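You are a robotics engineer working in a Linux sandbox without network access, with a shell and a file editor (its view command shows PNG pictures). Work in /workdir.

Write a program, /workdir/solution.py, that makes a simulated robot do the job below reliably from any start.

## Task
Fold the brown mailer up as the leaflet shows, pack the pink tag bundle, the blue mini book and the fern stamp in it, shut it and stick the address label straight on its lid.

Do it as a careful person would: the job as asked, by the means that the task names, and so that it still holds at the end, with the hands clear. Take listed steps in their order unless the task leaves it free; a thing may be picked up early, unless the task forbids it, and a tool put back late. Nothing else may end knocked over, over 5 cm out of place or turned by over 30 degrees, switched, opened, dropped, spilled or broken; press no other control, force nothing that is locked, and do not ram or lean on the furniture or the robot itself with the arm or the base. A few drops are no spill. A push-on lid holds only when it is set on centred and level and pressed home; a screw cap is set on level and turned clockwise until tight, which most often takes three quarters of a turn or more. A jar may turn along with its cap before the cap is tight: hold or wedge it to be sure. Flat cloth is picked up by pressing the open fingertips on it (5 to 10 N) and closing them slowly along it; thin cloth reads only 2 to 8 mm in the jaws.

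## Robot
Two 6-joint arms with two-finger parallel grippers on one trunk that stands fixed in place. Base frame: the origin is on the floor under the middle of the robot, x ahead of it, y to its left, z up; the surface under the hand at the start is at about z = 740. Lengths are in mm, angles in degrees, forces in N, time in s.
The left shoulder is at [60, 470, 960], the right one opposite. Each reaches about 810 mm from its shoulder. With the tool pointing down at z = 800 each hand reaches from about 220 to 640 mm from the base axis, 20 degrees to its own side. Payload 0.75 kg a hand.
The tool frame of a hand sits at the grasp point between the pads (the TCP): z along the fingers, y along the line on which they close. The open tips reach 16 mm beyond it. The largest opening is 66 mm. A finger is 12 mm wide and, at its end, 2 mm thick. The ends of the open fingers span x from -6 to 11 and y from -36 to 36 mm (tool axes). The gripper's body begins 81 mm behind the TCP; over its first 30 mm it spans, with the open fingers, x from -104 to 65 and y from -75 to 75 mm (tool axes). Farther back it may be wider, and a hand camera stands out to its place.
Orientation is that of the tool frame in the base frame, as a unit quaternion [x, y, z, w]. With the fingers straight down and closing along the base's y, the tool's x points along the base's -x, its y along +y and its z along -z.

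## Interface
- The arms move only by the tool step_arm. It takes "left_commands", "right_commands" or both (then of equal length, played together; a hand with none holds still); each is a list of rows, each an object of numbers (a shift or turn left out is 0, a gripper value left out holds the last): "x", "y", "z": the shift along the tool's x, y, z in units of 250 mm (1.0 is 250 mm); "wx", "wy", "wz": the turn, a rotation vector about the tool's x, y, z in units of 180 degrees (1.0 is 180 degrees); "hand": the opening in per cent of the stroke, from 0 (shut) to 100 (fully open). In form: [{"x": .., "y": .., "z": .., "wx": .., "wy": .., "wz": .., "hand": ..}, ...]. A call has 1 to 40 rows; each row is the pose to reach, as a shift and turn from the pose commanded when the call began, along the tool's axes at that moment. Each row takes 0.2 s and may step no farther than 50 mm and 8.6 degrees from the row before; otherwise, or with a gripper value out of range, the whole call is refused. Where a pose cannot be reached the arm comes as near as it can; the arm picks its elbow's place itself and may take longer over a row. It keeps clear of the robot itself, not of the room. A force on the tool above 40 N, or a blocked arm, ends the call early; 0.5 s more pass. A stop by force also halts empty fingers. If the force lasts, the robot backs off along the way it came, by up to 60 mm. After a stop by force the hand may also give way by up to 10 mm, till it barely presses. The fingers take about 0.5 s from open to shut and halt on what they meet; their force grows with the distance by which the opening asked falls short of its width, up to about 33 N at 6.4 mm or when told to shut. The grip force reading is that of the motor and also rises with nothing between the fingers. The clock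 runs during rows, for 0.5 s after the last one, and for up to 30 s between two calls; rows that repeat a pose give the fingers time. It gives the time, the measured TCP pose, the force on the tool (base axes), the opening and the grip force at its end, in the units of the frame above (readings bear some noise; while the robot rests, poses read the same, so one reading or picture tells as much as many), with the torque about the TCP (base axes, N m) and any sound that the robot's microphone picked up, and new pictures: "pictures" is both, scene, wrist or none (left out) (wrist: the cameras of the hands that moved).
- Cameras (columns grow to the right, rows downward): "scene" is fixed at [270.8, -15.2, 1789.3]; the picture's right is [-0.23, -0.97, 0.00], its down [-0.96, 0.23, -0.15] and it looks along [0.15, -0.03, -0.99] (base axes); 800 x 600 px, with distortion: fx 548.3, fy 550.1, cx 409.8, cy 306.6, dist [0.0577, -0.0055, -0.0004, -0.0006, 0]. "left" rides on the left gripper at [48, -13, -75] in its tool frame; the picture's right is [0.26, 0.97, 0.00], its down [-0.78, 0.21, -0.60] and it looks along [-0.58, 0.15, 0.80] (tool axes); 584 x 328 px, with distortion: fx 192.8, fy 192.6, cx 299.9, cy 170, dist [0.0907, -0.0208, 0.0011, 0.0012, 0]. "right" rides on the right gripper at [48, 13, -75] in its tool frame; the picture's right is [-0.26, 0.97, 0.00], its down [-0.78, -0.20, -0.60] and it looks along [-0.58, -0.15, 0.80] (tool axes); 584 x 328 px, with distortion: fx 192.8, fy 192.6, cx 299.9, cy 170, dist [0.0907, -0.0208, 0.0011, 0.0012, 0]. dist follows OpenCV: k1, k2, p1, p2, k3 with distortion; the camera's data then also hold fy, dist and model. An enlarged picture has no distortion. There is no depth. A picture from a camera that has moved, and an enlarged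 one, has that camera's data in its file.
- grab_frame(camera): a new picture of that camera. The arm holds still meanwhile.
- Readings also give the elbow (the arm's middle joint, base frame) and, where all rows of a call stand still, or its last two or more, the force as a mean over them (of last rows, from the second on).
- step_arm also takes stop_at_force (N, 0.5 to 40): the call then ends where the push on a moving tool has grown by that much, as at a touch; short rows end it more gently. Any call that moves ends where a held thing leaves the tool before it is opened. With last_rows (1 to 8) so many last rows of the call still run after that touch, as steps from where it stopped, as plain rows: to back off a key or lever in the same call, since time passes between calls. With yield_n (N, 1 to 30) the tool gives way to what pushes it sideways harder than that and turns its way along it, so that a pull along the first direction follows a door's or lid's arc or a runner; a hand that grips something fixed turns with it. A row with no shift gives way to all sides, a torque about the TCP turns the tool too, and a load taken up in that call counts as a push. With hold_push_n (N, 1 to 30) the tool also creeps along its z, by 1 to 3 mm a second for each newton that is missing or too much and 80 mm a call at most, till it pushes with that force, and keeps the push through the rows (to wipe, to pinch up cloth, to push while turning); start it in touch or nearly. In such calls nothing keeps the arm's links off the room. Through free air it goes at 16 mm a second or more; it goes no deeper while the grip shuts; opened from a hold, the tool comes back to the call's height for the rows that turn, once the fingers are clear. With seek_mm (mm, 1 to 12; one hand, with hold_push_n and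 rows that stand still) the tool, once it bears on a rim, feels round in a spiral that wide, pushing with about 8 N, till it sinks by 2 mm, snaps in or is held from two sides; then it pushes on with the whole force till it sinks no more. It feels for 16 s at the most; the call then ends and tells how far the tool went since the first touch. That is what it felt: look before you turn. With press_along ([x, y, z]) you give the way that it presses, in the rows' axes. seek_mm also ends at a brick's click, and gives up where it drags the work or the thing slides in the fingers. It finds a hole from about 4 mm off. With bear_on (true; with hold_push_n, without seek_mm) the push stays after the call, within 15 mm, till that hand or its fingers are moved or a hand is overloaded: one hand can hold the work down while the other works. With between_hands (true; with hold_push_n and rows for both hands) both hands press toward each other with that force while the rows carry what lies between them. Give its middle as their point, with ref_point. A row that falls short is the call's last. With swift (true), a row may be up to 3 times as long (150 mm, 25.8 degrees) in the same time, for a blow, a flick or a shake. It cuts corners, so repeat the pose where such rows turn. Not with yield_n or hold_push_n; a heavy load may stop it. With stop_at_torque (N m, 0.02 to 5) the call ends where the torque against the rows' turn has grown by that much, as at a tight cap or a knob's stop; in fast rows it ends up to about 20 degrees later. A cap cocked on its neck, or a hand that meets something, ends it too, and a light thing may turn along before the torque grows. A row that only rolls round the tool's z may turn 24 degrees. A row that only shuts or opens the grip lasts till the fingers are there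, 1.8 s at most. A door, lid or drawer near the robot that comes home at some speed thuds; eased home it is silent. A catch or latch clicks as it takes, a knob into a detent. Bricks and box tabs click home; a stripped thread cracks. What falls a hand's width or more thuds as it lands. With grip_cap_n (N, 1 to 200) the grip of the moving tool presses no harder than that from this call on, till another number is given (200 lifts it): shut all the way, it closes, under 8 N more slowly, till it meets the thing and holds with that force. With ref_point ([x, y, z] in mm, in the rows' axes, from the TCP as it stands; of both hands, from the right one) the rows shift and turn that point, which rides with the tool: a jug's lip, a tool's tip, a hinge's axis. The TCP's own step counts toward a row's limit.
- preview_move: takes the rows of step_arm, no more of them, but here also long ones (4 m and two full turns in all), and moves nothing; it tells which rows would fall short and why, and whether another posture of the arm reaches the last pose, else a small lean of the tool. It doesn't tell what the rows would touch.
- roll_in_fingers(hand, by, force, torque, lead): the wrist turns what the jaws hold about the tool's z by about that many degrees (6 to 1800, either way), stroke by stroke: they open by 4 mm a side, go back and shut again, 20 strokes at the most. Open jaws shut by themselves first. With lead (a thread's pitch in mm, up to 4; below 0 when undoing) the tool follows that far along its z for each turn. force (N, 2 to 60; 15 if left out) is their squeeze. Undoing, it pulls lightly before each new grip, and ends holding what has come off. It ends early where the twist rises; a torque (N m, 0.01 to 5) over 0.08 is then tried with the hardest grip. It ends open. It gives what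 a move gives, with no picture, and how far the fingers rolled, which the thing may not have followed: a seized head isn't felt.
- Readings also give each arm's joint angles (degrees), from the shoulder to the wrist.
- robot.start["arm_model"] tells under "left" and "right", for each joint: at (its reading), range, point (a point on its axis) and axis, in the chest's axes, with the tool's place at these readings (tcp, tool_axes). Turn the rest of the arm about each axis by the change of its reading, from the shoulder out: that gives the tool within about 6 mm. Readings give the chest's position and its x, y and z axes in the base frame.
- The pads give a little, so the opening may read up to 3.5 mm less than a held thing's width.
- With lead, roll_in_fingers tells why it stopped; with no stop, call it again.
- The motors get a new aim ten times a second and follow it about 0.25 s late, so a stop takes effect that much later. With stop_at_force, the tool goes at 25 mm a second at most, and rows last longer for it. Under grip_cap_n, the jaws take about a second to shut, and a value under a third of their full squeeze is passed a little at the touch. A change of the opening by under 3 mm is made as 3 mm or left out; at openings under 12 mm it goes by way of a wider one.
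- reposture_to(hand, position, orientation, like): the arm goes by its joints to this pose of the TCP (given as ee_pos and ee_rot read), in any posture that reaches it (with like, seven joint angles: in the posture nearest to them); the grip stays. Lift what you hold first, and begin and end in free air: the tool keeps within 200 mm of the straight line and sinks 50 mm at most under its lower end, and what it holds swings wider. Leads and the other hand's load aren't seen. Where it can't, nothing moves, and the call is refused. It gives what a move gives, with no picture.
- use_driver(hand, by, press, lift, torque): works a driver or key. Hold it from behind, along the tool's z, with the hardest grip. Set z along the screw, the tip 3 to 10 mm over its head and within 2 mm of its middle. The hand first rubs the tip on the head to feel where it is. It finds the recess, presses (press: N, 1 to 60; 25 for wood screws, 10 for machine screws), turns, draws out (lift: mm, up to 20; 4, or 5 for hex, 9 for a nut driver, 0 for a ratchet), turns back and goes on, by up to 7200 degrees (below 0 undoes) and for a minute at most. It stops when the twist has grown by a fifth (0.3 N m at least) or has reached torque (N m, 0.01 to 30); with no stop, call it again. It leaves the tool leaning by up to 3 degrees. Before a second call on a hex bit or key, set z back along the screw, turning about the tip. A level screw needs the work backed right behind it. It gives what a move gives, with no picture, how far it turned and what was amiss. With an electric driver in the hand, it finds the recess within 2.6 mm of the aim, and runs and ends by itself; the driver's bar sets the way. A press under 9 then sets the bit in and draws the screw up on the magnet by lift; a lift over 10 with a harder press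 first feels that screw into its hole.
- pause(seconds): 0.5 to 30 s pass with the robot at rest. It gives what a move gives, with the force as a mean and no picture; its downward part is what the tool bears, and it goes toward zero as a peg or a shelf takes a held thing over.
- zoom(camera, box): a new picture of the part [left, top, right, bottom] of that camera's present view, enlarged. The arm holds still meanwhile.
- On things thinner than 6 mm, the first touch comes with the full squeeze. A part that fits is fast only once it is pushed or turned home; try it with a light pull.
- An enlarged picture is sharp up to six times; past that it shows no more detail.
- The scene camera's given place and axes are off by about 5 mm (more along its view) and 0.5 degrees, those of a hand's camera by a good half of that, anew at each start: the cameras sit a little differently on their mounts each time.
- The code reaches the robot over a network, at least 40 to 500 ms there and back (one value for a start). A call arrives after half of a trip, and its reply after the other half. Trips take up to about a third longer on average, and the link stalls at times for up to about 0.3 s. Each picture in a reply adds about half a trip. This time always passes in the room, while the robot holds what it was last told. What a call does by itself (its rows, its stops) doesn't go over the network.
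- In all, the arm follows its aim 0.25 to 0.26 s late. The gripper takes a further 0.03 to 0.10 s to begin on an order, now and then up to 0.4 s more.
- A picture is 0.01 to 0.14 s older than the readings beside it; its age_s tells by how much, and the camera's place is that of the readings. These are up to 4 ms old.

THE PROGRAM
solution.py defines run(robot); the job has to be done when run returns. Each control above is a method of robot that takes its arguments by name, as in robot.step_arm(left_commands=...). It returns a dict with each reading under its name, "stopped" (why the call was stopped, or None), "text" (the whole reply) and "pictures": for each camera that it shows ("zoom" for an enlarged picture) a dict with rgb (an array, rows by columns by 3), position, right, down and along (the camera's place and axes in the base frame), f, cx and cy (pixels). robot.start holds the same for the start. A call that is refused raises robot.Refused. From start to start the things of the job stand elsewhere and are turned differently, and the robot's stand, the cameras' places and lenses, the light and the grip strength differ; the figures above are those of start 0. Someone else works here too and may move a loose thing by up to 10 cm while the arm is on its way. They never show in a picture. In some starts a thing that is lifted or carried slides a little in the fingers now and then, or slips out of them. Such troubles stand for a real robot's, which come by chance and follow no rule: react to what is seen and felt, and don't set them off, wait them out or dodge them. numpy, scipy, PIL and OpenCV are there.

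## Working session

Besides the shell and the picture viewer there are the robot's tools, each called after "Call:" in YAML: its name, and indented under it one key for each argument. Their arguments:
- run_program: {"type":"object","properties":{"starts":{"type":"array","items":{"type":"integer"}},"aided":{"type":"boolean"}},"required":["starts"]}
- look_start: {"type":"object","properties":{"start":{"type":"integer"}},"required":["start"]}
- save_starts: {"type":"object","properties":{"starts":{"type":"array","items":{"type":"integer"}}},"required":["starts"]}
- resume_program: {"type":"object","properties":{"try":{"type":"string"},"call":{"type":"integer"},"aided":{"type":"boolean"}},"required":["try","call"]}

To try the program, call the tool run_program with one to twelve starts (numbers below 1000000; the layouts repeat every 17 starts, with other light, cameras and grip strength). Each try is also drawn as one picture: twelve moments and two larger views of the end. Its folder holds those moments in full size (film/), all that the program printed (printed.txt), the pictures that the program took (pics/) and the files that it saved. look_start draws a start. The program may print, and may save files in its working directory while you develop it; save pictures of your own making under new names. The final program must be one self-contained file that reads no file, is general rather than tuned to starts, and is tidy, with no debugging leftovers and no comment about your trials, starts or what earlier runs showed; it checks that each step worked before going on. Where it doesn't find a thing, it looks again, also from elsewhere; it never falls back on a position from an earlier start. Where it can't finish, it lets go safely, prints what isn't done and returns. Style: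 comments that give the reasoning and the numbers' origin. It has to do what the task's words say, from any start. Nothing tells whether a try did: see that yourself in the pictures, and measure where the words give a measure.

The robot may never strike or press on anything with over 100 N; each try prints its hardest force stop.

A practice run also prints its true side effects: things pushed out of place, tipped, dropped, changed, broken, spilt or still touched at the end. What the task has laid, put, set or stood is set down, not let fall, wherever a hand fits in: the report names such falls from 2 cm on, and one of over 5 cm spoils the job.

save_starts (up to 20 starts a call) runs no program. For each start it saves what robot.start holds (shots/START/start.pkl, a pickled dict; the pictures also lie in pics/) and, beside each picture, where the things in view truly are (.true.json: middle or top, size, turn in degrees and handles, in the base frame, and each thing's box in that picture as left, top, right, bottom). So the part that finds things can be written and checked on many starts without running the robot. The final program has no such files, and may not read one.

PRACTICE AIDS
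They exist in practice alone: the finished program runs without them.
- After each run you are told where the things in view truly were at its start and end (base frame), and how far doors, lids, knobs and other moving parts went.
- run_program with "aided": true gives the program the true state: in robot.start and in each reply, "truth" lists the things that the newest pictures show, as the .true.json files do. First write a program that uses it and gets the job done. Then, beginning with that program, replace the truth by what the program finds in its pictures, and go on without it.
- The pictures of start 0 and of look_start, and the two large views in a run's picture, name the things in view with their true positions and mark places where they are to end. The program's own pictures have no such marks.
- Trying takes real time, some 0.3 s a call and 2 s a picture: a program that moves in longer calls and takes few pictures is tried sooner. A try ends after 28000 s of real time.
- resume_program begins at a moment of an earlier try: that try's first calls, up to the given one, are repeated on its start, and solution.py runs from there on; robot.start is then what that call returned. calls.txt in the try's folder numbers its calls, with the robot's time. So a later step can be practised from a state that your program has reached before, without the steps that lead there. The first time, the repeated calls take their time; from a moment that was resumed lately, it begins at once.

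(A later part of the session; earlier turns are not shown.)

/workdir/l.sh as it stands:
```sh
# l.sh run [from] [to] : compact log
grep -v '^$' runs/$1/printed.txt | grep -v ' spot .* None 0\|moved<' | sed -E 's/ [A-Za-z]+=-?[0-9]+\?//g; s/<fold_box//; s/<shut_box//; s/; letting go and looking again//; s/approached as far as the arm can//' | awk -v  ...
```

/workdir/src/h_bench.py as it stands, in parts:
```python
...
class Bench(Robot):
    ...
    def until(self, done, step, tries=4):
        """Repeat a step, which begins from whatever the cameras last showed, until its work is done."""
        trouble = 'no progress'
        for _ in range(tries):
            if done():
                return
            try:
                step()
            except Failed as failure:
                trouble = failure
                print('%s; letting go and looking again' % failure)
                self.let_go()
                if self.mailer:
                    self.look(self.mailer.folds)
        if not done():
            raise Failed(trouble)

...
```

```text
truly, parts that move: brown mailer right outer wall turns from 90 (shut) to 0 (open) degrees: 0 at the start, -4.5 to 90.4 on the way, 89.7 at the end; brown mailer front wall turns from 90 (shut) to 0 (open) degrees: 0 at the start, 0 to 152.3 on the way, 89.4 at the end; brown mailer back wall turns from 90 (shut) to 0 (open) degrees: -0 at the start, -0 to 148.1 on the way, 90.7 at the end; brown mailer right front ear turns from 90 (shut) to 0 (open) degrees: -0 at the start, -49 to 144.1 on the way, 89.6 at the end; brown mailer right back ear turns from 90 (shut) to 0 (open) degrees: 0 at the start, -13.2 to 149.7 on the way, 89.6 at the end; brown mailer right wall top turns from 90 (shut) to 0 (open) degrees: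 0 at the start, -1.1 to 98.3 on the way, 81.1 at the end; brown mailer left outer wall turns from 90 (shut) to 0 (open) degrees: 0 at the start, -0.1 to 91.8 on the way, 89.7 at the end; brown mailer left inner wall turns from 90 (shut) to 0 (open) degrees: 0 at the start, 0 to 109.2 on the way, 97.1 at the end

start 37: the program ran to its end; ended at 1770 s after 987 calls; force stops 0; side effects: none; picture: runs/066_start37/film.png
truly, at the start (base frame, mm): brown mailer middle [312.0, 33.0, 741.0], turned -69.0 degrees; pink tag bundle middle [489.0, 337.0, 748.0], turned -91.0 degrees; brown mailer inside top [316.0, 35.0, 743.0], turned -69.0 degrees; blue mini book middle [568.0, 337.0, 748.0], turned -81.0 degrees; fern stamp middle [389.0, 274.0, 748.0], turned 96.0 degrees; address label middle [434.0, -364.0, 815.0], turned -100.0 degrees; brown mailer left lid wing middle [456.0, 204.0, 741.0], turned to 0.0 degrees (shut 90.0, open 0.0); brown mailer left back ear middle [361.0, 177.0, 741.0], turned to 0.0 degrees (shut 90.0, open 0.0); brown mailer right front ear middle [263.0, -111.0, 741.0], turned to -0.0 degrees (shut 90.0, open 0.0); brown mailer right outer wall middle [358.0, -88.0, 741.0], turned to 0.0 degrees (shut 90.0, open 0.0); brown mailer front wall middle [221.0, -1.0, 741.0], turned to 0.0 degrees (shut 90.0, open 0.0); brown mailer left wall top middle [253.0, 192.0, 741.0], turned to 0.0 degrees (shut 90.0, open 0.0); brown mailer left inner wall middle [239.0, 229.0, 741.0], turned to 0.0 degrees (shut 90.0, open 0.0); brown mailer right wall top middle [372.0, -126.0, 741.0], turned to 0.0 degrees (shut 90.0, open 0.0); brown mailer left outer wall middle [267.0, 155.0, 741.0], turned to 0.0 degrees (shut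 90.0, open 0.0); brown mailer right inner wall middle [386.0, -163.0, 741.0], turned to 0.0 degrees (shut 90.0, open 0.0)
truly, at the end (base frame, mm): brown mailer middle [394.0, -22.0, 741.0], turned -86.0 degrees; pink tag bundle middle [400.0, -26.0, 751.0], turned -176.0 degrees; brown mailer inside top [398.0, -21.0, 743.0], turned -86.0 degrees; fern stamp middle [395.0, -23.0, 784.0], turned 4.0 degrees; address label middle [397.0, -42.0, 814.0], turned -88.0 degrees; label feeder middle [472.0, -371.0, 777.0], turned -100.0 degrees; brown mailer left wall top middle [388.0, 68.0, 815.0], turned to 80.6 degrees (shut 90.0, open 0.0); brown mailer right wall top middle [399.0, -112.0, 815.0], turned to 82.6 degrees (shut 90.0, open 0.0); brown mailer right front ear middle [365.0, -114.0, 777.0], turned to 89.6 degrees (shut 90.0, open 0.0); brown mailer left front ear middle [354.0, 66.0, 777.0], turned to 89.6 degrees (shut 90.0, open 0.0); brown mailer left outer wall middle [388.0, 72.0, 778.0], turned to 89.7 degrees (shut 90.0, open 0.0); brown mailer right outer wall middle [399.0, -115.0, 778.0], turned to 89.7 degrees (shut 90.0, open 0.0); brown mailer left inner wall middle [388.0, 65.0, 780.0], turned to 98.7 degrees (shut 90.0, open 0.0); brown mailer left lid wing middle [391.0, 56.0, 785.0], turned to 99.9 degrees (shut 90.0, open 0.0); brown mailer right inner wall middle [399.0, -108.0, 779.0], turned to 96.8 degrees (shut 90.0, open 0.0); brown mailer right lid wing middle [400.0, -99.0, 785.0], turned to 99.9 degrees (shut 90.0, open 0.0)
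truly, parts that move: brown mailer left lid wing turns from 90 (shut) to 0 (open) degrees: 0 at the start, -7.5 to 172 on the way, 99.9 at the end; brown mailer left back ear turns from 90 (shut) to 0 (open) degrees: 0 at the start, -28 to 152.9 on the way, 89.6 at the end; brown mailer right front ear turns from 90 (shut) to 0 (open) degrees: -0 at the start, -28.1 to 148.1 on the way, 89.6 at the end; brown mailer right outer wall turns from 90 (shut) to 0 (open) degrees: 0 at the start, -1.3 to 90.7 on the way, 89.7 at the end; brown mailer front wall turns from 90 (shut) to 0 (open) degrees: 0 at the start, 0 to 147.2 on the way, 89.4 at the end; brown mailer left wall top turns from 90 (shut) to 0 (open) degrees: 0 at the start, -1.1 to 93.8 on the way, 80.6 at the end; brown mailer left inner wall turns from 90 (shut) to 0 (open) degrees: 0 at the start, 0 to 109.2 on the way, 98.7 at the end; brown mailer right wall top turns from 90 (shut) to 0 (open) degrees: 0 at the start, -0.6 to 98.3 on the way, 82.6 at the end

start 38: the program ran to its end; ended at 1801 s after 970 calls; force stops 0; side effects: none; picture: runs/066_start38/film.png
truly, at the start (base frame, mm): brown mailer middle [301.0, -63.0, 741.0], turned -77.0 degrees; pink tag bundle middle [423.0, 306.0, 748.0], turned -69.0 degrees; brown mailer inside top [305.0, -62.0, 743.0], turned -77.0 degrees; blue mini book middle [547.0, 287.0, 748.0], turned 21.0 degrees; fern stamp middle [307.0, 278.0, 748.0], turned -53.0 degrees; address label middle [362.0, -446.0, 815.0], turned -112.0 degrees; brown mailer right outer wall middle [331.0, -189.0, 741.0], turned to 0.0 degrees (shut 90.0, open 0.0); brown mailer right wall top middle [340.0, -228.0, 741.0], turned to 0.0 degrees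 (shut 90.0, open 0.0); brown mailer right back ear middle [422.0, -155.0, 741.0], turned to 0.0 degrees (shut 90.0, open 0.0); brown mailer right front ear middle [234.0, -199.0, 741.0], turned to -0.0 degrees (shut 90.0, open 0.0); brown mailer right inner wall middle [349.0, -266.0, 741.0], turned to 0.0 degrees (shut 90.0, open 0.0); brown mailer back wall middle [397.0, -40.0, 741.0], turned to -0.0 degrees (shut 90.0, open 0.0); brown mailer front wall middle [206.0, -85.0, 741.0], turned to 0.0 degrees (shut 90.0, open 0.0); brown mailer right lid wing middle [515.0, -125.0, 741.0], turned to 0.0 degrees (shut 90.0, open 0.0); brown mailer left inner wall middle [253.0, 141.0, 741.0], turned to 0.0 degrees (shut 90.0, open 0.0); brown mailer left back ear middle [368.0, 74.0, 741.0], turned to 0.0 degrees (shut 90.0, open 0.0)
truly, at the end (base frame, mm): brown mailer middle [371.0, -20.0, 741.0], turned -87.0 degrees; pink tag bundle middle [376.0, -22.0, 751.0], turned -177.0 degrees; brown mailer inside top [375.0, -20.0, 743.0], turned -87.0 degrees; blue mini book middle [378.0, -20.0, 767.0], turned 3.0 degrees; fern stamp middle [375.0, -18.0, 784.0], turned -177.0 degrees; address label middle [373.0, -44.0, 814.0], turned -88.0 degrees; label feeder middle [398.0, -460.0, 777.0], turned -112.0 degrees; brown mailer right wall top middle [376.0, -110.0, 815.0], turned to 81.9 degrees (shut 90.0, open 0.0); brown mailer left wall top middle [367.0, 70.0, 815.0], turned to 80.9 degrees (shut 90.0, open 0.0); brown mailer right front ear middle [342.0, -112.0, 777.0], turned to 89.6 degrees (shut 90.0, open 0.0); brown mailer right outer wall middle [376.0, -113.0, 778.0], turned to 89.7 degrees (shut 90.0, open 0.0); brown mailer left outer wall middle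 [367.0, 73.0, 778.0], turned to 89.7 degrees (shut 90.0, open 0.0); brown mailer right inner wall middle [376.0, -106.0, 779.0], turned to 97.5 degrees (shut 90.0, open 0.0); brown mailer left front ear middle [333.0, 68.0, 777.0], turned to 89.6 degrees (shut 90.0, open 0.0); brown mailer right lid wing middle [377.0, -97.0, 785.0], turned to 99.8 degrees (shut 90.0, open 0.0); brown mailer left inner wall middle [367.0, 66.0, 780.0], turned to 98.5 degrees (shut 90.0, open 0.0)
truly, parts that move: brown mailer right outer wall turns from 90 (shut) to 0 (open) degrees: 0 at the start, -1.8 to 90.4 on the way, 89.7 at the end; brown mailer right wall top turns from 90 (shut) to 0 (open) degrees: 0 at the start, -1.3 to 98.3 on the way, 81.9 at the end; brown mailer right back ear turns from 90 (shut) to 0 (open) degrees: 0 at the start, -28.3 to 148.6 on the way, 89.6 at the end; brown mailer right front ear turns from 90 (shut) to 0 (open) degrees: -0 at the start, -30.6 to 146 on the way, 89.6 at the end; brown mailer right inner wall turns from 90 (shut) to 0 (open) degrees: 0 at the start, 0 to 106.5 on the way, 97.5 at the end; brown mailer back wall turns from 90 (shut) to 0 (open) degrees: -0 at the start, -0 to 148.3 on the way, 90.7 at the end; brown mailer front wall turns from 90 (shut) to 0 (open) degrees: 0 at the start, 0 to 147.7 on the way, 89.4 at the end; brown mailer right lid wing turns from 90 (shut) to 0 (open) degrees: 0 at the start, -0.2 to 172 on the way, 99.8 at the end

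start 39: the program ran to its end; ended at 1110 s after 691 calls; force stops 0; side effects: none; picture: runs/066_start39/film.png
truly, at the start (base frame, mm): brown mailer middle [280.0, -38.0, 741.0], turned -74.0 degrees; pink tag bundle middle [434.0, 328.0, 748.0], turned -90.0 degrees; brown mailer inside top [283.0, -37.0, 743.0], turned -74.0 degrees; blue mini book middle [542.0, 295.0, 748.0], turned 105.0 degrees; fern stamp middle [354.0, 337.0, 748.0], turned -81.0 degrees; address label middle [403.0, -382.0, 815.0], turned -60.0 degrees; brown mailer back wall middle [374.0, -10.0, 741.0], turned to -0.0 degrees (shut 90.0, open 0.0); brown mailer right back ear middle [405.0, -124.0, 741.0], turned to 0.0 degrees (shut 90.0, open 0.0); brown mailer left lid wing middle [436.0, 122.0, 741.0], turned to 0.0 degrees (shut 90.0, open 0.0); brown mailer right outer wall middle [316.0, -163.0, 741.0], turned to 0.0 degrees (shut 90.0, open 0.0); brown mailer left back ear middle [339.0, 102.0, 741.0], turned to 0.0 degrees (shut 90.0, open 0.0); brown mailer lid middle [466.0, 17.0, 741.0], turned to -0.0 degrees (shut 90.0, open 0.0); brown mailer right wall top middle [327.0, -201.0, 741.0], turned to 0.0 degrees (shut 90.0, open 0.0); brown mailer right lid wing middle [497.0, -88.0, 741.0], turned to 0.0 degrees (shut 90.0, open 0.0); brown mailer front wall middle [186.0, -65.0, 741.0], turned to 0.0 degrees (shut 90.0, open 0.0); brown mailer left inner wall middle [221.0, 163.0, 741.0], turned to 0.0 degrees (shut 90.0, open 0.0)
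truly, at the end (base frame, mm): brown mailer middle [344.0, 2.0, 741.0], turned -88.0 degrees; pink tag bundle middle [434.0, 328.0, 748.0], turned -90.0 degrees; brown mailer inside top [348.0, 3.0, 743.0], turned -88.0 degrees; blue mini book middle [542.0, 295.0, 748.0], turned 105.0 degrees; fern stamp middle [354.0, 337.0, 748.0], turned -81.0 degrees; address label middle [403.0, -382.0, 815.0], turned -60.0 degrees; label feeder middle [436.0, -363.0, 777.0], turned -60.0 degrees; brown mailer left inner wall middle [335.0, 211.0, 748.0], turned to 6.9 degrees (shut 90.0, open 0.0); brown mailer left lid wing middle [443.0, 116.0, 868.0], turned to 0.5 degrees (shut 90.0, open 0.0); brown mailer right inner wall middle [353.0, -206.0, 742.0], turned to 0.1 degrees (shut 90.0, open 0.0); brown mailer right lid wing middle [453.0, -102.0, 868.0], turned to -0.1 degrees (shut 90.0, open 0.0); brown mailer left wall top middle [337.0, 172.0, 743.0], turned to -0.4 degrees (shut 90.0, open 0.0); brown mailer right wall top middle [351.0, -167.0, 742.0], turned to 0.1 degrees (shut 90.0, open 0.0); brown mailer right front ear middle [311.0, -90.0, 779.0], turned to 87.8 degrees (shut 90.0, open 0.0); brown mailer left front ear middle [304.0, 93.0, 779.0], turned to 85.6 degrees (shut 90.0, open 0.0); brown mailer left outer wall middle [339.0, 132.0, 742.0], turned to 1.0 degrees (shut 90.0, open 0.0)
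truly, parts that move: brown mailer back wall turns from 90 (shut) to 0 (open) degrees: -0 at the start, -0 to 148.7 on the way, 71.4 at the end; brown mailer right back ear turns from 90 (shut) to 0 (open) degrees: 0 at the start, -16.7 to 148.9 on the way, 88.8 at the end; brown mailer left lid wing turns from 90 (shut) to 0 (open) degrees: 0 at the start, -6.3 to 30.2 on the way, 0.5 at the end; brown mailer right outer wall turns from 90 (shut) to 0 (open) degrees: 0 at the start, -3.2 to 0.2 on the way, 0 at the end; brown mailer left back ear turns from 90 (shut) to 0 (open) degrees: 0 at the start, -30.2 to 151.8 on the way, 90.5 at the end; brown mailer lid turns from 90 (shut) to 0 (open) degrees: -0 at the start, -4.2 to 7.9 on the way, -0.2 at the end; brown mailer right wall top turns from 90 (shut) to 0 (open) degrees: 0 at the start, -0.1 to 1.4 on the way, 0.1 at the end; brown mailer right lid wing turns from 90 (shut) to 0 (open) degrees: 0 at the start, -0.1 to 0 on the way, -0.1 at the end

start 40: the program ran to its end; ended at 1594 s after 914 calls; force stops 0; side effects: none; picture: runs/066_start40/film.png
truly, at the start (base frame, mm): brown mailer middle [317.0, 68.0, 741.0], turned -85.0 degrees; pink tag bundle middle [465.0, 350.0, 748.0], turned -93.0 degrees; brown mailer inside top [321.0, 69.0, 743.0], turned -85.0 degrees; blue mini book middle [562.0, 365.0, 748.0], turned -102.0 degrees; fern stamp middle [355.0, 401.0, 748.0], turned 44.0 degrees; address label middle [463.0, -277.0, 815.0], turned -118.0 degrees; brown mailer right outer wall middle [329.0, -61.0, 741.0], turned to 0.0 degrees (shut 90.0, open 0.0); brown mailer right wall top middle [332.0, -101.0, 741.0], turned to 0.0 degrees (shut 90.0,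 open 0.0); brown mailer right back ear middle [424.0, -40.0, 741.0], turned to 0.0 degrees (shut 90.0, open 0.0); brown mailer right inner wall middle [336.0, -140.0, 741.0], turned to 0.0 degrees (shut 90.0, open 0.0); brown mailer right front ear middle [231.0, -57.0, 741.0], turned to -0.0 degrees (shut 90.0, open 0.0); brown mailer back wall middle [415.0, 77.0, 741.0], turned to -0.0 degrees (shut 90.0, open 0.0); brown mailer front wall middle [220.0, 60.0, 741.0], turned to 0.0 degrees (shut 90.0, open 0.0); brown mailer right lid wing middle [521.0, -24.0, 741.0], turned to 0.0 degrees (shut 90.0, open 0.0); brown mailer lid middle [511.0, 85.0, 741.0], turned to -0.0 degrees (shut 90.0, open 0.0); brown mailer left inner wall middle [299.0, 277.0, 741.0], turned to 0.0 degrees (shut 90.0, open 0.0)
truly, at the end (base frame, mm): brown mailer middle [382.0, -19.0, 741.0], turned -88.0 degrees; brown mailer inside top [386.0, -19.0, 743.0], turned -88.0 degrees; fern stamp middle [386.0, -20.0, 784.0], turned 3.0 degrees; address label middle [385.0, -41.0, 814.0], turned -88.0 degrees; label feeder middle [496.0, -295.0, 777.0], turned -118.0 degrees; brown mailer left wall top middle [379.0, 71.0, 815.0], turned to 81.3 degrees (shut 90.0, open 0.0); brown mailer right wall top middle [386.0, -109.0, 815.0], turned to 82.0 degrees (shut 90.0, open 0.0); brown mailer right front ear middle [351.0, -110.0, 777.0], turned to 89.6 degrees (shut 90.0, open 0.0); brown mailer left front ear middle [345.0, 70.0, 777.0], turned to 89.6 degrees (shut 90.0, open 0.0); brown mailer left outer wall middle [379.0, 74.0, 778.0], turned to 89.7 degrees (shut 90.0, open 0.0); brown mailer right outer wall middle [386.0, -113.0, 778.0], turned to 89.7 degrees (shut 90.0, open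 0.0); brown mailer left inner wall middle [379.0, 67.0, 780.0], turned to 98.1 degrees (shut 90.0, open 0.0); brown mailer right inner wall middle [385.0, -105.0, 779.0], turned to 97.4 degrees (shut 90.0, open 0.0); brown mailer left lid wing middle [381.0, 58.0, 785.0], turned to 100.1 degrees (shut 90.0, open 0.0); brown mailer right lid wing middle [387.0, -96.0, 785.0], turned to 100.8 degrees (shut 90.0, open 0.0); brown mailer left back ear middle [412.0, 72.0, 776.0], turned to 89.6 degrees (shut 90.0, open 0.0)
truly, parts that move: brown mailer right outer wall turns from 90 (shut) to 0 (open) degrees: 0 at the start, -5 to 90.4 on the way, 89.7 at the end; brown mailer right wall top turns from 90 (shut) to 0 (open) degrees: 0 at the start, -1.2 to 98.3 on the way, 82 at the end; brown mailer right back ear turns from 90 (shut) to 0 (open) degrees: 0 at the start, -27.5 to 149.8 on the way, 89.6 at the end; brown mailer right inner wall turns from 90 (shut) to 0 (open) degrees: 0 at the start, 0 to 105.9 on the way, 97.4 at the end; brown mailer right front ear turns from 90 (shut) to 0 (open) degrees: -0 at the start, -50.4 to 147.3 on the way, 89.6 at the end; brown mailer back wall turns from 90 (shut) to 0 (open) degrees: -0 at the start, -0 to 154.1 on the way, 90.7 at the end; brown mailer front wall turns from 90 (shut) to 0 (open) degrees: 0 at the start, 0 to 152.7 on the way, 89.4 at the end; brown mailer right lid wing turns from 90 (shut) to 0 (open) degrees: 0 at the start, -0.2 to 172 on the way, 100.8 at the end

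start 43: the program ran to its end; ended at 1135 s after 644 calls; force stops 0; side effects: none; picture: runs/066_start43/film.png
truly, at the start (base frame, mm): brown mailer middle [366.0, -118.0, 741.0], turned -114.0 degrees; pink tag bundle middle [452.0, 308.0, 748.0], turned 137.0 degrees; brown mailer inside top [369.0, -120.0, 743.0], turned -114.0 degrees; blue mini book middle [579.0, 289.0, 748.0], turned 81.0 degrees; fern stamp middle [362.0, 216.0, 748.0], turned 84.0 degrees; address label middle [424.0, -454.0, 815.0], turned -60.0 degrees; brown mailer left front ear middle [324.0, 28.0, 741.0], turned to -0.0 degrees (shut 90.0, open 0.0); brown mailer left inner wall middle [450.0, 73.0, 741.0], turned to 0.0 degrees (shut 90.0, open 0.0); brown mailer front wall middle [276.0, -79.0, 741.0], turned to 0.0 degrees (shut 90.0, open 0.0); brown mailer left wall top middle [434.0, 37.0, 741.0], turned to 0.0 degrees (shut 90.0, open 0.0); brown mailer right front ear middle [230.0, -187.0, 741.0], turned to -0.0 degrees (shut 90.0, open 0.0); brown mailer left outer wall middle [418.0, 1.0, 741.0], turned to 0.0 degrees (shut 90.0, open 0.0); brown mailer right outer wall middle [313.0, -237.0, 741.0], turned to 0.0 degrees (shut 90.0, open 0.0); brown mailer right wall top middle [297.0, -274.0, 741.0], turned to 0.0 degrees (shut 90.0, open 0.0); brown mailer back wall middle [455.0, -158.0, 741.0], turned to -0.0 degrees (shut 90.0, open 0.0); brown mailer right inner wall middle [281.0, -310.0, 741.0], turned to 0.0 degrees (shut 90.0, open 0.0)
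truly, at the end (base frame, mm): brown mailer middle [339.0, -115.0, 741.0], turned -89.0 degrees; pink tag bundle middle [452.0, 308.0, 748.0], turned 137.0 degrees; brown mailer inside top [343.0, -115.0, 743.0], turned -89.0 degrees; blue mini book middle [579.0, 289.0, 748.0], turned 81.0 degrees; fern stamp middle [362.0, 216.0, 748.0], turned 84.0 degrees; address label middle [424.0, -454.0, 815.0], turned -60.0 degrees; label feeder middle [457.0, -435.0, 777.0], turned -60.0 degrees; brown mailer right inner wall middle [342.0, -324.0, 742.0], turned to -0.0 degrees (shut 90.0, open 0.0); brown mailer right lid wing middle [442.0, -223.0, 868.0], turned to 2.7 degrees (shut 90.0, open 0.0); brown mailer right wall top middle [341.0, -284.0, 742.0], turned to 0.2 degrees (shut 90.0, open 0.0); brown mailer right front ear middle [303.0, -208.0, 779.0], turned to 84.8 degrees (shut 90.0, open 0.0); brown mailer right outer wall middle [340.0, -245.0, 742.0], turned to 0.0 degrees (shut 90.0, open 0.0); brown mailer left inner wall middle [336.0, 92.0, 755.0], turned to 20.9 degrees (shut 90.0, open 0.0); brown mailer right back ear middle [386.0, -204.0, 784.0], turned to 89.8 degrees (shut 90.0, open 0.0); brown mailer left wall top middle [336.0, 55.0, 742.0], turned to 0.3 degrees (shut 90.0, open 0.0); brown mailer left lid wing middle [440.0, -4.0, 868.0], turned to -0.1 degrees (shut 90.0, open 0.0)
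truly, parts that move: brown mailer left front ear turns from 90 (shut) to 0 (open) degrees: -0 at the start, -66.2 to 147.3 on the way, 87.8 at the end; brown mailer left inner wall turns from 90 (shut) to 0 (open) degrees: 0 at the start, 0 to 48.4 on the way, 20.9 at the end; brown mailer front wall turns from 90 (shut) to 0 (open) degrees: 0 at the start, 0 to 157.1 on the way, 85.9 at the end; brown mailer left wall top turns from 90 (shut) to 0 (open) degrees: 0 at the start, -0.1 to 14.1 on the way, 0.3 at the end; brown mailer right front ear turns from 90 (shut) to 0 (open) degrees: -0 at the start, -66.2 to 142.3 on the way, 84.8 at the end; brown mailer left outer wall turns from 90 (shut) to 0 (open) degrees: 0 at the start, -5.2 to 2 on the way, -0 at the end; brown mailer right outer wall turns from 90 (shut) to 0 (open) degrees: 0 at the start, 0 to 0.7 on the way, 0 at the end; brown mailer right wall top turns from 90 (shut) to 0 (open) degrees: 0 at the start, -0.1 to 0.2 on the way, 0.2 at the end

start 44: the program ran to its end; ended at 1872 s after 987 calls; force stops 0; side effects: none; picture: runs/066_start44/film.png
truly, at the start (base frame, mm): brown mailer middle [306.0, 71.0, 741.0], turned -74.0 degrees; pink tag bundle middle [478.0, 359.0, 748.0], turned -87.0 degrees; brown mailer inside top [310.0, 72.0, 743.0], turned -74.0 degrees; blue mini book middle [577.0, 381.0, 748.0], turned -126.0 degrees; fern stamp middle [377.0, 341.0, 748.0], turned 160.0 degrees; address label middle [474.0, -335.0, 815.0], turned -61.0 degrees; brown mailer right front ear middle [246.0, -69.0, 741.0], turned to -0.0 degrees (shut 90.0, open 0.0); brown mailer right outer wall middle [342.0, -54.0, 741.0], turned to 0.0 degrees (shut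 90.0, open 0.0); brown mailer front wall middle [212.0, 44.0, 741.0], turned to 0.0 degrees (shut 90.0, open 0.0); brown mailer right wall top middle [353.0, -93.0, 741.0], turned to 0.0 degrees (shut 90.0, open 0.0); brown mailer right inner wall middle [364.0, -130.0, 741.0], turned to 0.0 degrees (shut 90.0, open 0.0); brown mailer right back ear middle [432.0, -16.0, 741.0], turned to 0.0 degrees (shut 90.0, open 0.0); brown mailer back wall middle [401.0, 98.0, 741.0], turned to -0.0 degrees (shut 90.0, open 0.0); brown mailer left front ear middle [181.0, 157.0, 741.0], turned to -0.0 degrees (shut 90.0, open 0.0); brown mailer left outer wall middle [270.0, 196.0, 741.0], turned to 0.0 degrees (shut 90.0, open 0.0); brown mailer left inner wall middle [248.0, 272.0, 741.0], turned to 0.0 degrees (shut 90.0, open 0.0)
truly, at the end (base frame, mm): brown mailer middle [368.0, -22.0, 741.0], turned -90.0 degrees; pink tag bundle middle [370.0, -23.0, 751.0], turned 179.0 degrees; brown mailer inside top [372.0, -22.0, 743.0], turned -90.0 degrees; fern stamp middle [370.0, -19.0, 784.0], turned 1.0 degrees; address label middle [368.0, -42.0, 814.0], turned -91.0 degrees; brown mailer right wall top middle [368.0, -112.0, 815.0], turned to 82.0 degrees (shut 90.0, open 0.0); brown mailer left wall top middle [368.0, 68.0, 815.0], turned to 80.6 degrees (shut 90.0, open 0.0); label feeder middle [507.0, -317.0, 777.0], turned -61.0 degrees; brown mailer right front ear middle [334.0, -112.0, 777.0], turned to 89.6 degrees (shut 90.0, open 0.0); brown mailer right outer wall middle [368.0, -115.0, 778.0], turned to 89.7 degrees (shut 90.0, open 0.0); brown mailer left front ear middle [334.0, 68.0, 777.0], turned to 89.6 degrees (shut 90.0, open 0.0); brown mailer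 left outer wall middle [368.0, 72.0, 778.0], turned to 89.7 degrees (shut 90.0, open 0.0); brown mailer right inner wall middle [368.0, -108.0, 779.0], turned to 97.4 degrees (shut 90.0, open 0.0); brown mailer left inner wall middle [368.0, 65.0, 780.0], turned to 98.7 degrees (shut 90.0, open 0.0); brown mailer right lid wing middle [370.0, -99.0, 785.0], turned to 100.2 degrees (shut 90.0, open 0.0); brown mailer left lid wing middle [369.0, 55.0, 785.0], turned to 100.3 degrees (shut 90.0, open 0.0)
truly, parts that move: brown mailer right front ear turns from 90 (shut) to 0 (open) degrees: -0 at the start, -37.7 to 143.8 on the way, 89.6 at the end; brown mailer right outer wall turns from 90 (shut) to 0 (open) degrees: 0 at the start, -7 to 90.7 on the way, 89.7 at the end; brown mailer front wall turns from 90 (shut) to 0 (open) degrees: 0 at the start, 0 to 149.4 on the way, 89.4 at the end; brown mailer right wall top turns from 90 (shut) to 0 (open) degrees: 0 at the start, -1 to 98.3 on the way, 82 at the end; brown mailer right inner wall turns from 90 (shut) to 0 (open) degrees: 0 at the start, 0 to 106.5 on the way, 97.4 at the end; brown mailer right back ear turns from 90 (shut) to 0 (open) degrees: 0 at the start, -14 to 151 on the way, 89.6 at the end; brown mailer back wall turns from 90 (shut) to 0 (open) degrees: -0 at the start, -0 to 148.2 on the way, 90.7 at the end; brown mailer left front ear turns from 90 (shut) to 0 (open) degrees: -0 at the start, -37.7 to 140.4 on the way, 89.6 at the end

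start 45: the program ran to its end; ended at 1747 s after 963 calls; force stops 0; side effects: none; picture: runs/066_start45/film.png
truly, at the start (base frame, mm): brown mailer middle [289.0, -8.0, 741.0], turned -91.0 degrees; pink tag bundle middle [397.0, 358.0, 748.0], turned -95.0 degrees; brown mailer inside top [293.0, -8.0, 743.0], turned -91.0 degrees; blue mini book middle [518.0, 405.0, 748.0], turned 115.0 degrees; fern stamp middle [317.0, 384.0, 748.0], turned 22.0 degrees; address label middle [415.0, -287.0, 815.0], turned -93.0 degrees; brown mailer front wall middle [191.0, -7.0, 741.0], turned to 0.0 degrees (shut 90.0, open 0.0); brown mailer back wall middle [387.0, -9.0, 741.0], turned to -0.0 degrees (shut 90.0, open 0.0); brown mailer left outer wall middle [290.0, 122.0, 741.0], turned to 0.0 degrees (shut 90.0, open 0.0); brown mailer right outer wall middle [287.0, -138.0, 741.0], turned to 0.0 degrees (shut 90.0, open 0.0); brown mailer left front ear middle [193.0, 111.0, 741.0], turned to -0.0 degrees (shut 90.0, open 0.0); brown mailer left back ear middle [386.0, 109.0, 741.0], turned to 0.0 degrees (shut 90.0, open 0.0); brown mailer left inner wall middle [291.0, 201.0, 741.0], turned to 0.0 degrees (shut 90.0, open 0.0); brown mailer right front ear middle [191.0, -124.0, 741.0], turned to -0.0 degrees (shut 90.0, open 0.0); brown mailer right back ear middle [384.0, -126.0, 741.0], turned to 0.0 degrees (shut 90.0, open 0.0); brown mailer left wall top middle [290.0, 162.0, 741.0], turned to 0.0 degrees (shut 90.0, open 0.0)
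truly, at the end (base frame, mm): brown mailer middle [373.0, -17.0, 741.0], turned -89.0 degrees; pink tag bundle middle [379.0, -20.0, 751.0], turned -178.0 degrees; brown mailer inside top [377.0, -17.0, 743.0], turned -89.0 degrees; fern stamp middle [374.0, -17.0, 784.0], turned 3.0 degrees; address label middle [376.0, -37.0, 814.0], turned -89.0 degrees; label feeder middle [453.0, -289.0, 777.0], turned -93.0 degrees; brown mailer left wall top middle [370.0, 73.0, 815.0], turned to 80.7 degrees (shut 90.0, open 0.0); brown mailer right wall top middle [375.0, -107.0, 815.0], turned to 81.8 degrees (shut 90.0, open 0.0); brown mailer right front ear middle [341.0, -108.0, 777.0], turned to 89.6 degrees (shut 90.0, open 0.0); brown mailer left front ear middle [336.0, 72.0, 777.0], turned to 89.6 degrees (shut 90.0, open 0.0); brown mailer left outer wall middle [370.0, 76.0, 778.0], turned to 89.7 degrees (shut 90.0, open 0.0); brown mailer right outer wall middle [375.0, -111.0, 778.0], turned to 89.7 degrees (shut 90.0, open 0.0); brown mailer left inner wall middle [370.0, 69.0, 780.0], turned to 98.6 degrees (shut 90.0, open 0.0); brown mailer right inner wall middle [375.0, -103.0, 780.0], turned to 97.6 degrees (shut 90.0, open 0.0); brown mailer left lid wing middle [372.0, 60.0, 785.0], turned to 100.2 degrees (shut 90.0, open 0.0); brown mailer right lid wing middle [376.0, -94.0, 785.0], turned to 100.1 degrees (shut 90.0, open 0.0)
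truly, parts that move: brown mailer front wall turns from 90 (shut) to 0 (open) degrees: 0 at the start, 0 to 147.6 on the way, 89.4 at the end; brown mailer back wall turns from 90 (shut) to 0 (open) degrees: -0 at the start, -0 to 151.4 on the way, 90.7 at the end; brown mailer left outer wall turns from 90 (shut) to 0 (open) degrees: 0 at the start, -0.1 to 93.8 on the way, 89.7 at the end; brown mailer right outer wall turns from 90 (shut) to 0 (open) degrees: 0 at the start, -4.7 to 90.6 on the way, 89.7 at the end; brown mailer left front ear turns from 90 (shut) to 0 (open) degrees: -0 at the start, -29.9 to 145.9 on the way, 89.6 at the end; brown mailer left back ear turns from 90 (shut) to 0 (open) degrees: 0 at the start, -41 to 152.1 on the way, 89.6 at the end; brown mailer left inner wall turns from 90 (shut) to 0 (open) degrees: 0 at the start, 0 to 109.6 on the way, 98.6 at the end; brown mailer right front ear turns from 90 (shut) to 0 (open) degrees: -0 at the start, -29.9 to 145.4 on the way, 89.6 at the end

start 46: the program ran to its end; ended at 1916 s after 908 calls; force stops 0; side effects: none; picture: runs/066_start46/film.png
truly, at the start (base frame, mm): brown mailer middle [314.0, -55.0, 741.0], turned -83.0 degrees; pink tag bundle middle [429.0, 337.0, 748.0], turned -75.0 degrees; brown mailer inside top [318.0, -54.0, 743.0], turned -83.0 degrees; blue mini book middle [544.0, 279.0, 748.0], turned -156.0 degrees; fern stamp middle [301.0, 296.0, 748.0], turned 91.0 degrees; address label middle [360.0, -397.0, 815.0], turned -87.0 degrees; brown mailer front wall middle [217.0, -68.0, 741.0], turned to 0.0 degrees (shut 90.0, open 0.0); brown mailer right front ear middle [233.0, -184.0, 741.0], turned to -0.0 degrees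 (shut 90.0, open 0.0); brown mailer right outer wall middle [331.0, -184.0, 741.0], turned to 0.0 degrees (shut 90.0, open 0.0); brown mailer back wall middle [411.0, -42.0, 741.0], turned to -0.0 degrees (shut 90.0, open 0.0); brown mailer left front ear middle [203.0, 49.0, 741.0], turned to -0.0 degrees (shut 90.0, open 0.0); brown mailer left outer wall middle [297.0, 74.0, 741.0], turned to 0.0 degrees (shut 90.0, open 0.0); brown mailer left inner wall middle [287.0, 152.0, 741.0], turned to 0.0 degrees (shut 90.0, open 0.0); brown mailer right wall top middle [336.0, -223.0, 741.0], turned to 0.0 degrees (shut 90.0, open 0.0); brown mailer right back ear middle [425.0, -159.0, 741.0], turned to 0.0 degrees (shut 90.0, open 0.0); brown mailer left wall top middle [292.0, 113.0, 741.0], turned to 0.0 degrees (shut 90.0, open 0.0)
truly, at the end (base frame, mm): brown mailer middle [373.0, -31.0, 741.0], turned -90.0 degrees; pink tag bundle middle [378.0, -34.0, 751.0], turned -179.0 degrees; brown mailer inside top [377.0, -31.0, 743.0], turned -90.0 degrees; blue mini book middle [375.0, -32.0, 767.0], turned -180.0 degrees; fern stamp middle [376.0, -31.0, 784.0], turned 0.0 degrees; address label middle [374.0, -51.0, 814.0], turned -91.0 degrees; label feeder middle [398.0, -395.0, 777.0], turned -87.0 degrees; brown mailer right wall top middle [373.0, -122.0, 815.0], turned to 81.7 degrees (shut 90.0, open 0.0); brown mailer left wall top middle [373.0, 59.0, 815.0], turned to 80.9 degrees (shut 90.0, open 0.0); brown mailer right front ear middle [339.0, -122.0, 777.0], turned to 89.6 degrees (shut 90.0, open 0.0); brown mailer right outer wall middle [373.0, -125.0, 778.0], turned to 89.7 degrees (shut 90.0, open 0.0); brown mailer right inner wall middle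 [373.0, -118.0, 780.0], turned to 97.6 degrees (shut 90.0, open 0.0); brown mailer right lid wing middle [375.0, -108.0, 785.0], turned to 100.9 degrees (shut 90.0, open 0.0); brown mailer left front ear middle [339.0, 59.0, 777.0], turned to 89.6 degrees (shut 90.0, open 0.0); brown mailer left outer wall middle [373.0, 62.0, 778.0], turned to 89.7 degrees (shut 90.0, open 0.0); brown mailer right back ear middle [406.0, -122.0, 776.0], turned to 89.6 degrees (shut 90.0, open 0.0)
truly, parts that move: brown mailer front wall turns from 90 (shut) to 0 (open) degrees: 0 at the start, 0 to 151 on the way, 89.4 at the end; brown mailer right front ear turns from 90 (shut) to 0 (open) degrees: -0 at the start, -44.3 to 143.7 on the way, 89.6 at the end; brown mailer right outer wall turns from 90 (shut) to 0 (open) degrees: 0 at the start, -3.3 to 90.4 on the way, 89.7 at the end; brown mailer back wall turns from 90 (shut) to 0 (open) degrees: -0 at the start, -0 to 149.2 on the way, 90.7 at the end; brown mailer left front ear turns from 90 (shut) to 0 (open) degrees: -0 at the start, -44.3 to 145.3 on the way, 89.6 at the end; brown mailer left outer wall turns from 90 (shut) to 0 (open) degrees: 0 at the start, -0.1 to 92.1 on the way, 89.7 at the end; brown mailer left inner wall turns from 90 (shut) to 0 (open) degrees: 0 at the start, 0 to 109.7 on the way, 98.5 at the end; brown mailer right wall top turns from 90 (shut) to 0 (open) degrees: 0 at the start, -0.6 to 98.2 on the way, 81.7 at the end

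start 48: the program ran to its end; ended at 1866 s after 938 calls; force stops 0; side effects: none; picture: runs/066_start48/film.png
truly, at the start (base frame, mm): brown mailer middle [291.0, -12.0, 741.0], turned -109.0 degrees; pink tag bundle middle [418.0, 371.0, 748.0], turned 78.0 degrees; brown mailer inside top [295.0, -13.0, 743.0], turned -109.0 degrees; blue mini book middle [528.0, 382.0, 748.0], turned -106.0 degrees; fern stamp middle [305.0, 393.0, 748.0], turned 147.0 degrees; address label middle [356.0, -355.0, 815.0], turned -91.0 degrees; brown mailer left inner wall middle [359.0, 185.0, 741.0], turned to 0.0 degrees (shut 90.0, open 0.0); brown mailer back wall middle [383.0, -44.0, 741.0], turned to -0.0 degrees (shut 90.0, open 0.0); brown mailer right back ear middle [343.0, -155.0, 741.0], turned to 0.0 degrees (shut 90.0, open 0.0); brown mailer left wall top middle [346.0, 148.0, 741.0], turned to 0.0 degrees (shut 90.0, open 0.0); brown mailer lid middle [474.0, -76.0, 741.0], turned to -0.0 degrees (shut 90.0, open 0.0); brown mailer right outer wall middle [248.0, -135.0, 741.0], turned to 0.0 degrees (shut 90.0, open 0.0); brown mailer left back ear middle [421.0, 67.0, 741.0], turned to 0.0 degrees (shut 90.0, open 0.0); brown mailer left outer wall middle [333.0, 111.0, 741.0], turned to 0.0 degrees (shut 90.0, open 0.0); brown mailer right lid wing middle [439.0, -179.0, 741.0], turned to 0.0 degrees (shut 90.0, open 0.0); brown mailer front wall middle [198.0, 20.0, 741.0], turned to 0.0 degrees (shut 90.0, open 0.0)
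truly, at the end (base frame, mm): brown mailer middle [375.0, -19.0, 741.0], turned -86.0 degrees; pink tag bundle middle [380.0, -19.0, 751.0], turned 4.0 degrees; brown mailer inside top [379.0, -19.0, 743.0], turned -86.0 degrees; blue mini book middle [378.0, -20.0, 767.0], turned -176.0 degrees; fern stamp middle [375.0, -19.0, 784.0], turned 5.0 degrees; address label middle [376.0, -39.0, 814.0], turned -88.0 degrees; label feeder middle [394.0, -356.0, 777.0], turned -91.0 degrees; brown mailer left wall top middle [369.0, 71.0, 815.0], turned to 82.2 degrees (shut 90.0, open 0.0); brown mailer right wall top middle [382.0, -109.0, 815.0], turned to 82.6 degrees (shut 90.0, open 0.0); brown mailer right front ear middle [348.0, -112.0, 777.0], turned to 89.6 degrees (shut 90.0, open 0.0); brown mailer right outer wall middle [382.0, -112.0, 778.0], turned to 89.7 degrees (shut 90.0, open 0.0); brown mailer left outer wall middle [369.0, 74.0, 778.0], turned to 89.7 degrees (shut 90.0, open 0.0); brown mailer left front ear middle [335.0, 68.0, 777.0], turned to 89.6 degrees (shut 90.0, open 0.0); brown mailer right inner wall middle [381.0, -105.0, 779.0], turned to 96.8 degrees (shut 90.0, open 0.0); brown mailer left inner wall middle [369.0, 67.0, 779.0], turned to 97.1 degrees (shut 90.0, open 0.0); brown mailer right lid wing middle [382.0, -96.0, 785.0], turned to 101.1 degrees (shut 90.0, open 0.0)
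truly, parts that move: brown mailer left inner wall turns from 90 (shut) to 0 (open) degrees: 0 at the start, -0.1 to 108.7 on the way, 97.1 at the end; brown mailer back wall turns from 90 (shut) to 0 (open) degrees: -0 at the start, -0 to 153.1 on the way, 90.7 at the end; brown mailer right back ear turns from 90 (shut) to 0 (open) degrees: 0 at the start, -23.6 to 151.9 on the way, 89.6 at the end; brown mailer left wall top turns from 90 (shut) to 0 (open) degrees: 0 at the start, 0 to 98.4 on the way, 82.2 at the end; brown mailer lid turns from 90 (shut) to 0 (open) degrees: -0 at the start, -2.1 to 91.5 on the way, 91.5 at the end; brown mailer right outer wall turns from 90 (shut) to 0 (open) degrees: 0 at the start, -5.2 to 90.6 on the way, 89.7 at the end; brown mailer left back ear turns from 90 (shut) to 0 (open) degrees: 0 at the start, -47.3 to 151 on the way, 89.6 at the end; brown mailer left outer wall turns from 90 (shut) to 0 (open) degrees: 0 at the start, 0 to 91.5 on the way, 89.7 at the end
```

```bash
cd /workdir && cp -r src old/src_066 && for d in runs/066_start*; do echo == $d; grep -E 'FAILED|Stopped|CRASH|NOTE|label in hand|lies|letting' $d/printed.txt | grep -v 'heard: click' | sed 's/; letting go and looking again//; s/np.float[0-9]*//g; s/array//g' | cut -c1-170; done
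```

```text
== runs/066_start34
  FAILED at 706 pack:1825>held:1824
the blue mini book is not between the jaws
873 label in hand ((0.72567403), ([-4.3, -1.9,  0. ]), -3) (([-4.2, -0.4,  0. ]), (17.0)) width 0.4
The label lies 1 degrees off straight.
== runs/066_start35
  FAILED at 886 shut_lid:1935
the flap is outside the front wall
950 label in hand ((0.7574047), ([-2.1,  0.8,  0. ]), -2) (([-2.1,  1.9,  0. ]), (2.0)) width 0.3
The label lies 1 degrees off straight.
== runs/066_start36
  FAILED at 777 pack:1825>held:1824
the fern stamp is not between the jaws
936 label in hand ((0.80174714), ([ 2.8, -2.8,  0. ]), 0) (([ 2.8, -2.8,  0. ]), (0.0)) width 0.3
The label lies 0 degrees off straight.
== runs/066_start37
  FAILED at 836 shut_lid:1935
the flap is outside the front wall
  FAILED at 867 shut_lid:1935
the flap is outside the front wall
929 label in hand ((0.73575217), ([-2.8,  1.3,  0. ]), 2) (([-2.8,  0.2,  0. ]), (-2.0)) width 0.3
The label lies 2 degrees off straight.
== runs/066_start38
  FAILED at 854 shut_lid:1935
the flap is outside the front wall
917 label in hand ((0.7606727), ([ 0. , -0.7,  0. ]), 0) (([ 0. , -0.7,  0. ]), (0.0)) width 0.3
The label lies 0 degrees off straight.
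== runs/066_start39
Stopped: no progress. Not done: folding the mailer, packing the pink tag bundle, packing the blue mini book, packing the fern stamp, shutting the mailer, sticking the lab
== runs/066_start40
859 label in hand ((0.7526738), ([0.7, 0.7, 0. ]), -1) (([0.7, 1.3, 0. ]), (1.0)) width 0.3
The label lies 0 degrees off straight.
== runs/066_start43
  FAILED at 584 build_side:1757>curl_strip:1657>enter:1196>swing:548
the left hand cannot reach its work
  FAILED at 598 build_side:1757>curl_strip:1657>enter:1196>swing:548
the left hand cannot reach its work
  FAILED at 612 build_side:1757>curl_strip:1657>enter:1196>swing:548
the left hand cannot reach its work
  FAILED at 625 build_side:1757>curl_strip:1657>enter:1196>swing:548
the left hand cannot reach its work
  FAILED at 638 build_side:1757>curl_strip:1657>enter:1196>swing:548
the left hand cannot reach its work
Stopped: the left hand cannot reach its work. Not done: folding the mailer, packing the pink tag bundle, packing the blue mini book, packing the fern stamp, shutting the 
== runs/066_start44
933 label in hand ((0.7403568), ([-0.7,  0. ,  0. ]), 0) (([-0.7,  0. ,  0. ]), (0.0)) width 0.2
The label lies 0 degrees off straight.
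== runs/066_start45
908 label in hand ((0.73920226), ([-3.5, -2.1,  0. ]), 0) (([-3.5, -2.1,  0. ]), (0.0)) width 0.3
The label lies 2 degrees off straight.
== runs/066_start46
855 label in hand ((0.7910014), ([-4.2, -0.1,  0. ]), 2) (([-4.2, -1.2,  0. ]), (-2.0)) width 0.3
The label lies 1 degrees off straight.
== runs/066_start48
  FAILED at 813 shut_lid:1935
the flap is outside the front wall
880 label in hand ((0.8010746), ([-0.7, -0.7,  0. ]), 2) (([-0.7, -1.9,  0. ]), (-2.0)) width 0.3
The label lies 2 degrees off straight.
```

```bash
cd /workdir && sh l.sh 066_start39 400 9999 150 | sed -E 's/ (F|B)e[LR]=[0-9-]+//g' | tail -14;  sh l.sh 066_start43 480 9999 150 | sed -E 's/ (F|B)e[LR]=[0-9-]+//g' | head -12; grep 'hook' runs/066_start39/trace.txt | tail -46 | cut -c1-170 | awk 'NR<=23'
```

```text
402 702s fold_front_ear: F=87 B=71 @339,3,0.0 | err 1.2 -0.6 -0.1  q 0.9
424 755s fold_back_ear: F=87 B=71 @339,3,0.0 | err 1.1 -0.7 -0.1  q 0.89
441 804s fold_front_ear: F=85 B=71 @339,3,0.0 | err 0.7 -1.0 -0.1  q 0.9
483 857s hook<build_side: F=87 B=71 iL=3 @339,2,0.0 | err 0.5 -0.3 -0.0 {'outer L': -4} q 0.92
525 908s hook<build_side: F=86 B=72 iL=6 @339,2,1.0 | err -0.0 -0.4 -0.8  q 0.91
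567 959s hook<build_side: F=87 B=71 iL=7 @338,2,1.0 | err 0.5 -1.0 -0.5  q 0.91
607 1008s hook<build_side: F=86 B=72 iL=7 @338,2,1.0 | err 0.1 -0.9 -0.2  q 0.91
649 1058s hook<build_side: F=87 B=71 iL=7 @336,2,2.0 | err 0.9 -0.5 -0.6  q 0.91
691 1109s hook<build_side: F=87 B=71 iL=7 @335,2,2.0 | err 0.7 -0.2 0.1  q 0.91
Stopped: no progress. Not done: folding the mailer, packing the pink tag bundle, packing the blue mini book, packing the fern stamp, shutting the mail
500 900s fold_back_ear: F=88 B=71 @349,-75,1.2 | err 0.7 0.3 0.3  q 0.82
515 945s fold_front_ear: F=86 B=71 @348,-74,1.2 | err 0.8 -0.2 -0.3  q 0.83
535 982s build_side: F=87 B=73 lid=-3 wR=3 @329,-116,1.2 | err 0.5 -0.3 -0.3  q 0.82
578 1034s hook<build_side: F=87 B=73 lid=-3 iL=21 wR=3 @329,-117,1.2 | err 0.5 0.4 -0.2  q 0.76
  FAILED at 584 build_side:1757>curl_strip:1657>enter:1196>swing:548
the left hand cannot reach its work
590 1052s fold_box: F=87 B=72 lid=-2 iL=21 wR=3 @329,-116,1.2 | err 0.9 -0.1 -0.3  q 0.76
  FAILED at 598 build_side:1757>curl_strip:1657>enter:1196>swing:548
the left hand cannot reach its work
604 1073s fold_box: F=87 B=72 lid=-2 iL=21 wR=3 @329,-116,1.2 | err 0.9 -0.1 -0.2  q 0.77
  FAILED at 612 build_side:1757>curl_strip:1657>enter:1196>swing:548
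the left hand cannot reach its work
597 hook:1415 l tip [-13. 181.  69.] miss [-3.3 -0.9 -3.1] F [ 1.  5. -4.] w 66.0
598 hook:1417 l tip [ -8. 230. 112.] miss [ 1.5  2.3 -0.5] F [-0.  0. -3.] w 66.0 | r tip [-14. -51.   2.] miss [-0.2 -0.3  0.4] F [ 3.  1. 15.] w 0.0
617 hook:1408 l tip [-11. 219.  21.] miss [-1.   0.8  0.3] F [ 1. -1.  2.] w 66.0
620 hook:1410 l tip [-10. 217.  13.] miss [-0.4 -1.   0.3] F [-4.  7. 12.] w 66.0
621 hook:1411 l tip [-10. 209.  13.] miss [ 0.3 -3.6  0.5] F [-4. 10.  9.] w 66.0 | r tip [-13. -50.   2.] miss [-1.4 -0.2 -0.4] F [ 0. -8. 24.] w 0.0
622 hook:1415 l tip [-12. 203.  18.] miss [-1.7 -9.2  1.6] F [ 1.  7. -4.] w 66.0
623 hook:1415 l tip [-13. 202.  23.] miss [-2.6 -9.7  2.2] F [ 1.  5. -3.] w 66.0
624 hook:1415 l tip [-12. 201.  27.] miss [ -1.8 -10.1   2.6] F [ 0.  5. -4.] w 66.0
625 hook:1415 l tip [-12. 200.  31.] miss [ -2.1 -10.4   2.8] F [ 1.  3. -4.] w 66.0
626 hook:1415 l tip [-13. 199.  33.] miss [ -3.  -10.3   1.5] F [ 1.  5. -3.] w 66.0
627 hook:1415 l tip [-13. 198.  37.] miss [ -2.9 -10.    2. ] F [ 1.  4. -4.] w 66.0
628 hook:1415 l tip [-14. 197.  41.] miss [ -3.7 -10.3   1.7] F [ 1.  4. -3.] w 66.0
629 hook:1415 l tip [-13. 195.  45.] miss [ -3.3 -10.2   2. ] F [ 1.  3. -5.] w 66.0
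630 hook:1415 l tip [-13. 195.  47.] miss [-3.4 -9.3  1. ] F [ 0.  3. -4.] w 66.0
631 hook:1415 l tip [-14. 193.  51.] miss [-4.3 -8.9  1.4] F [ 1.  2. -4.] w 66.0
632 hook:1415 l tip [-15. 192.  53.] miss [-4.5 -8.1  0.6] F [ 1.  3. -5.] w 66.0
633 hook:1415 l tip [-14. 191.  57.] miss [-4.1 -7.5  0.7] F [-0.  4. -5.] w 66.0
634 hook:1415 l tip [-14. 189.  59.] miss [-4.1 -7.1  0.3] F [ 2.  2. -4.] w 66.0
635 hook:1415 l tip [-15. 187.  62.] miss [-5.1 -6.4  0.6] F [-0.  3. -3.] w 66.0
636 hook:1415 l tip [-15. 186.  64.] miss [-4.6 -4.7 -1. ] F [ 1.  3. -4.] w 66.0
637 hook:1415 l tip [-15. 184.  65.] miss [-4.9 -3.9 -2.7] F [-0.  5. -3.] w 66.0
638 hook:1415 l tip [-14. 182.  67.] miss [-4.3 -3.3 -2.4] F [ 1.  3. -4.] w 66.0
639 hook:1415 l tip [-14. 180.  69.] miss [-4.3 -1.6 -3.2] F [ 0.  4. -3.] w 66.0
```

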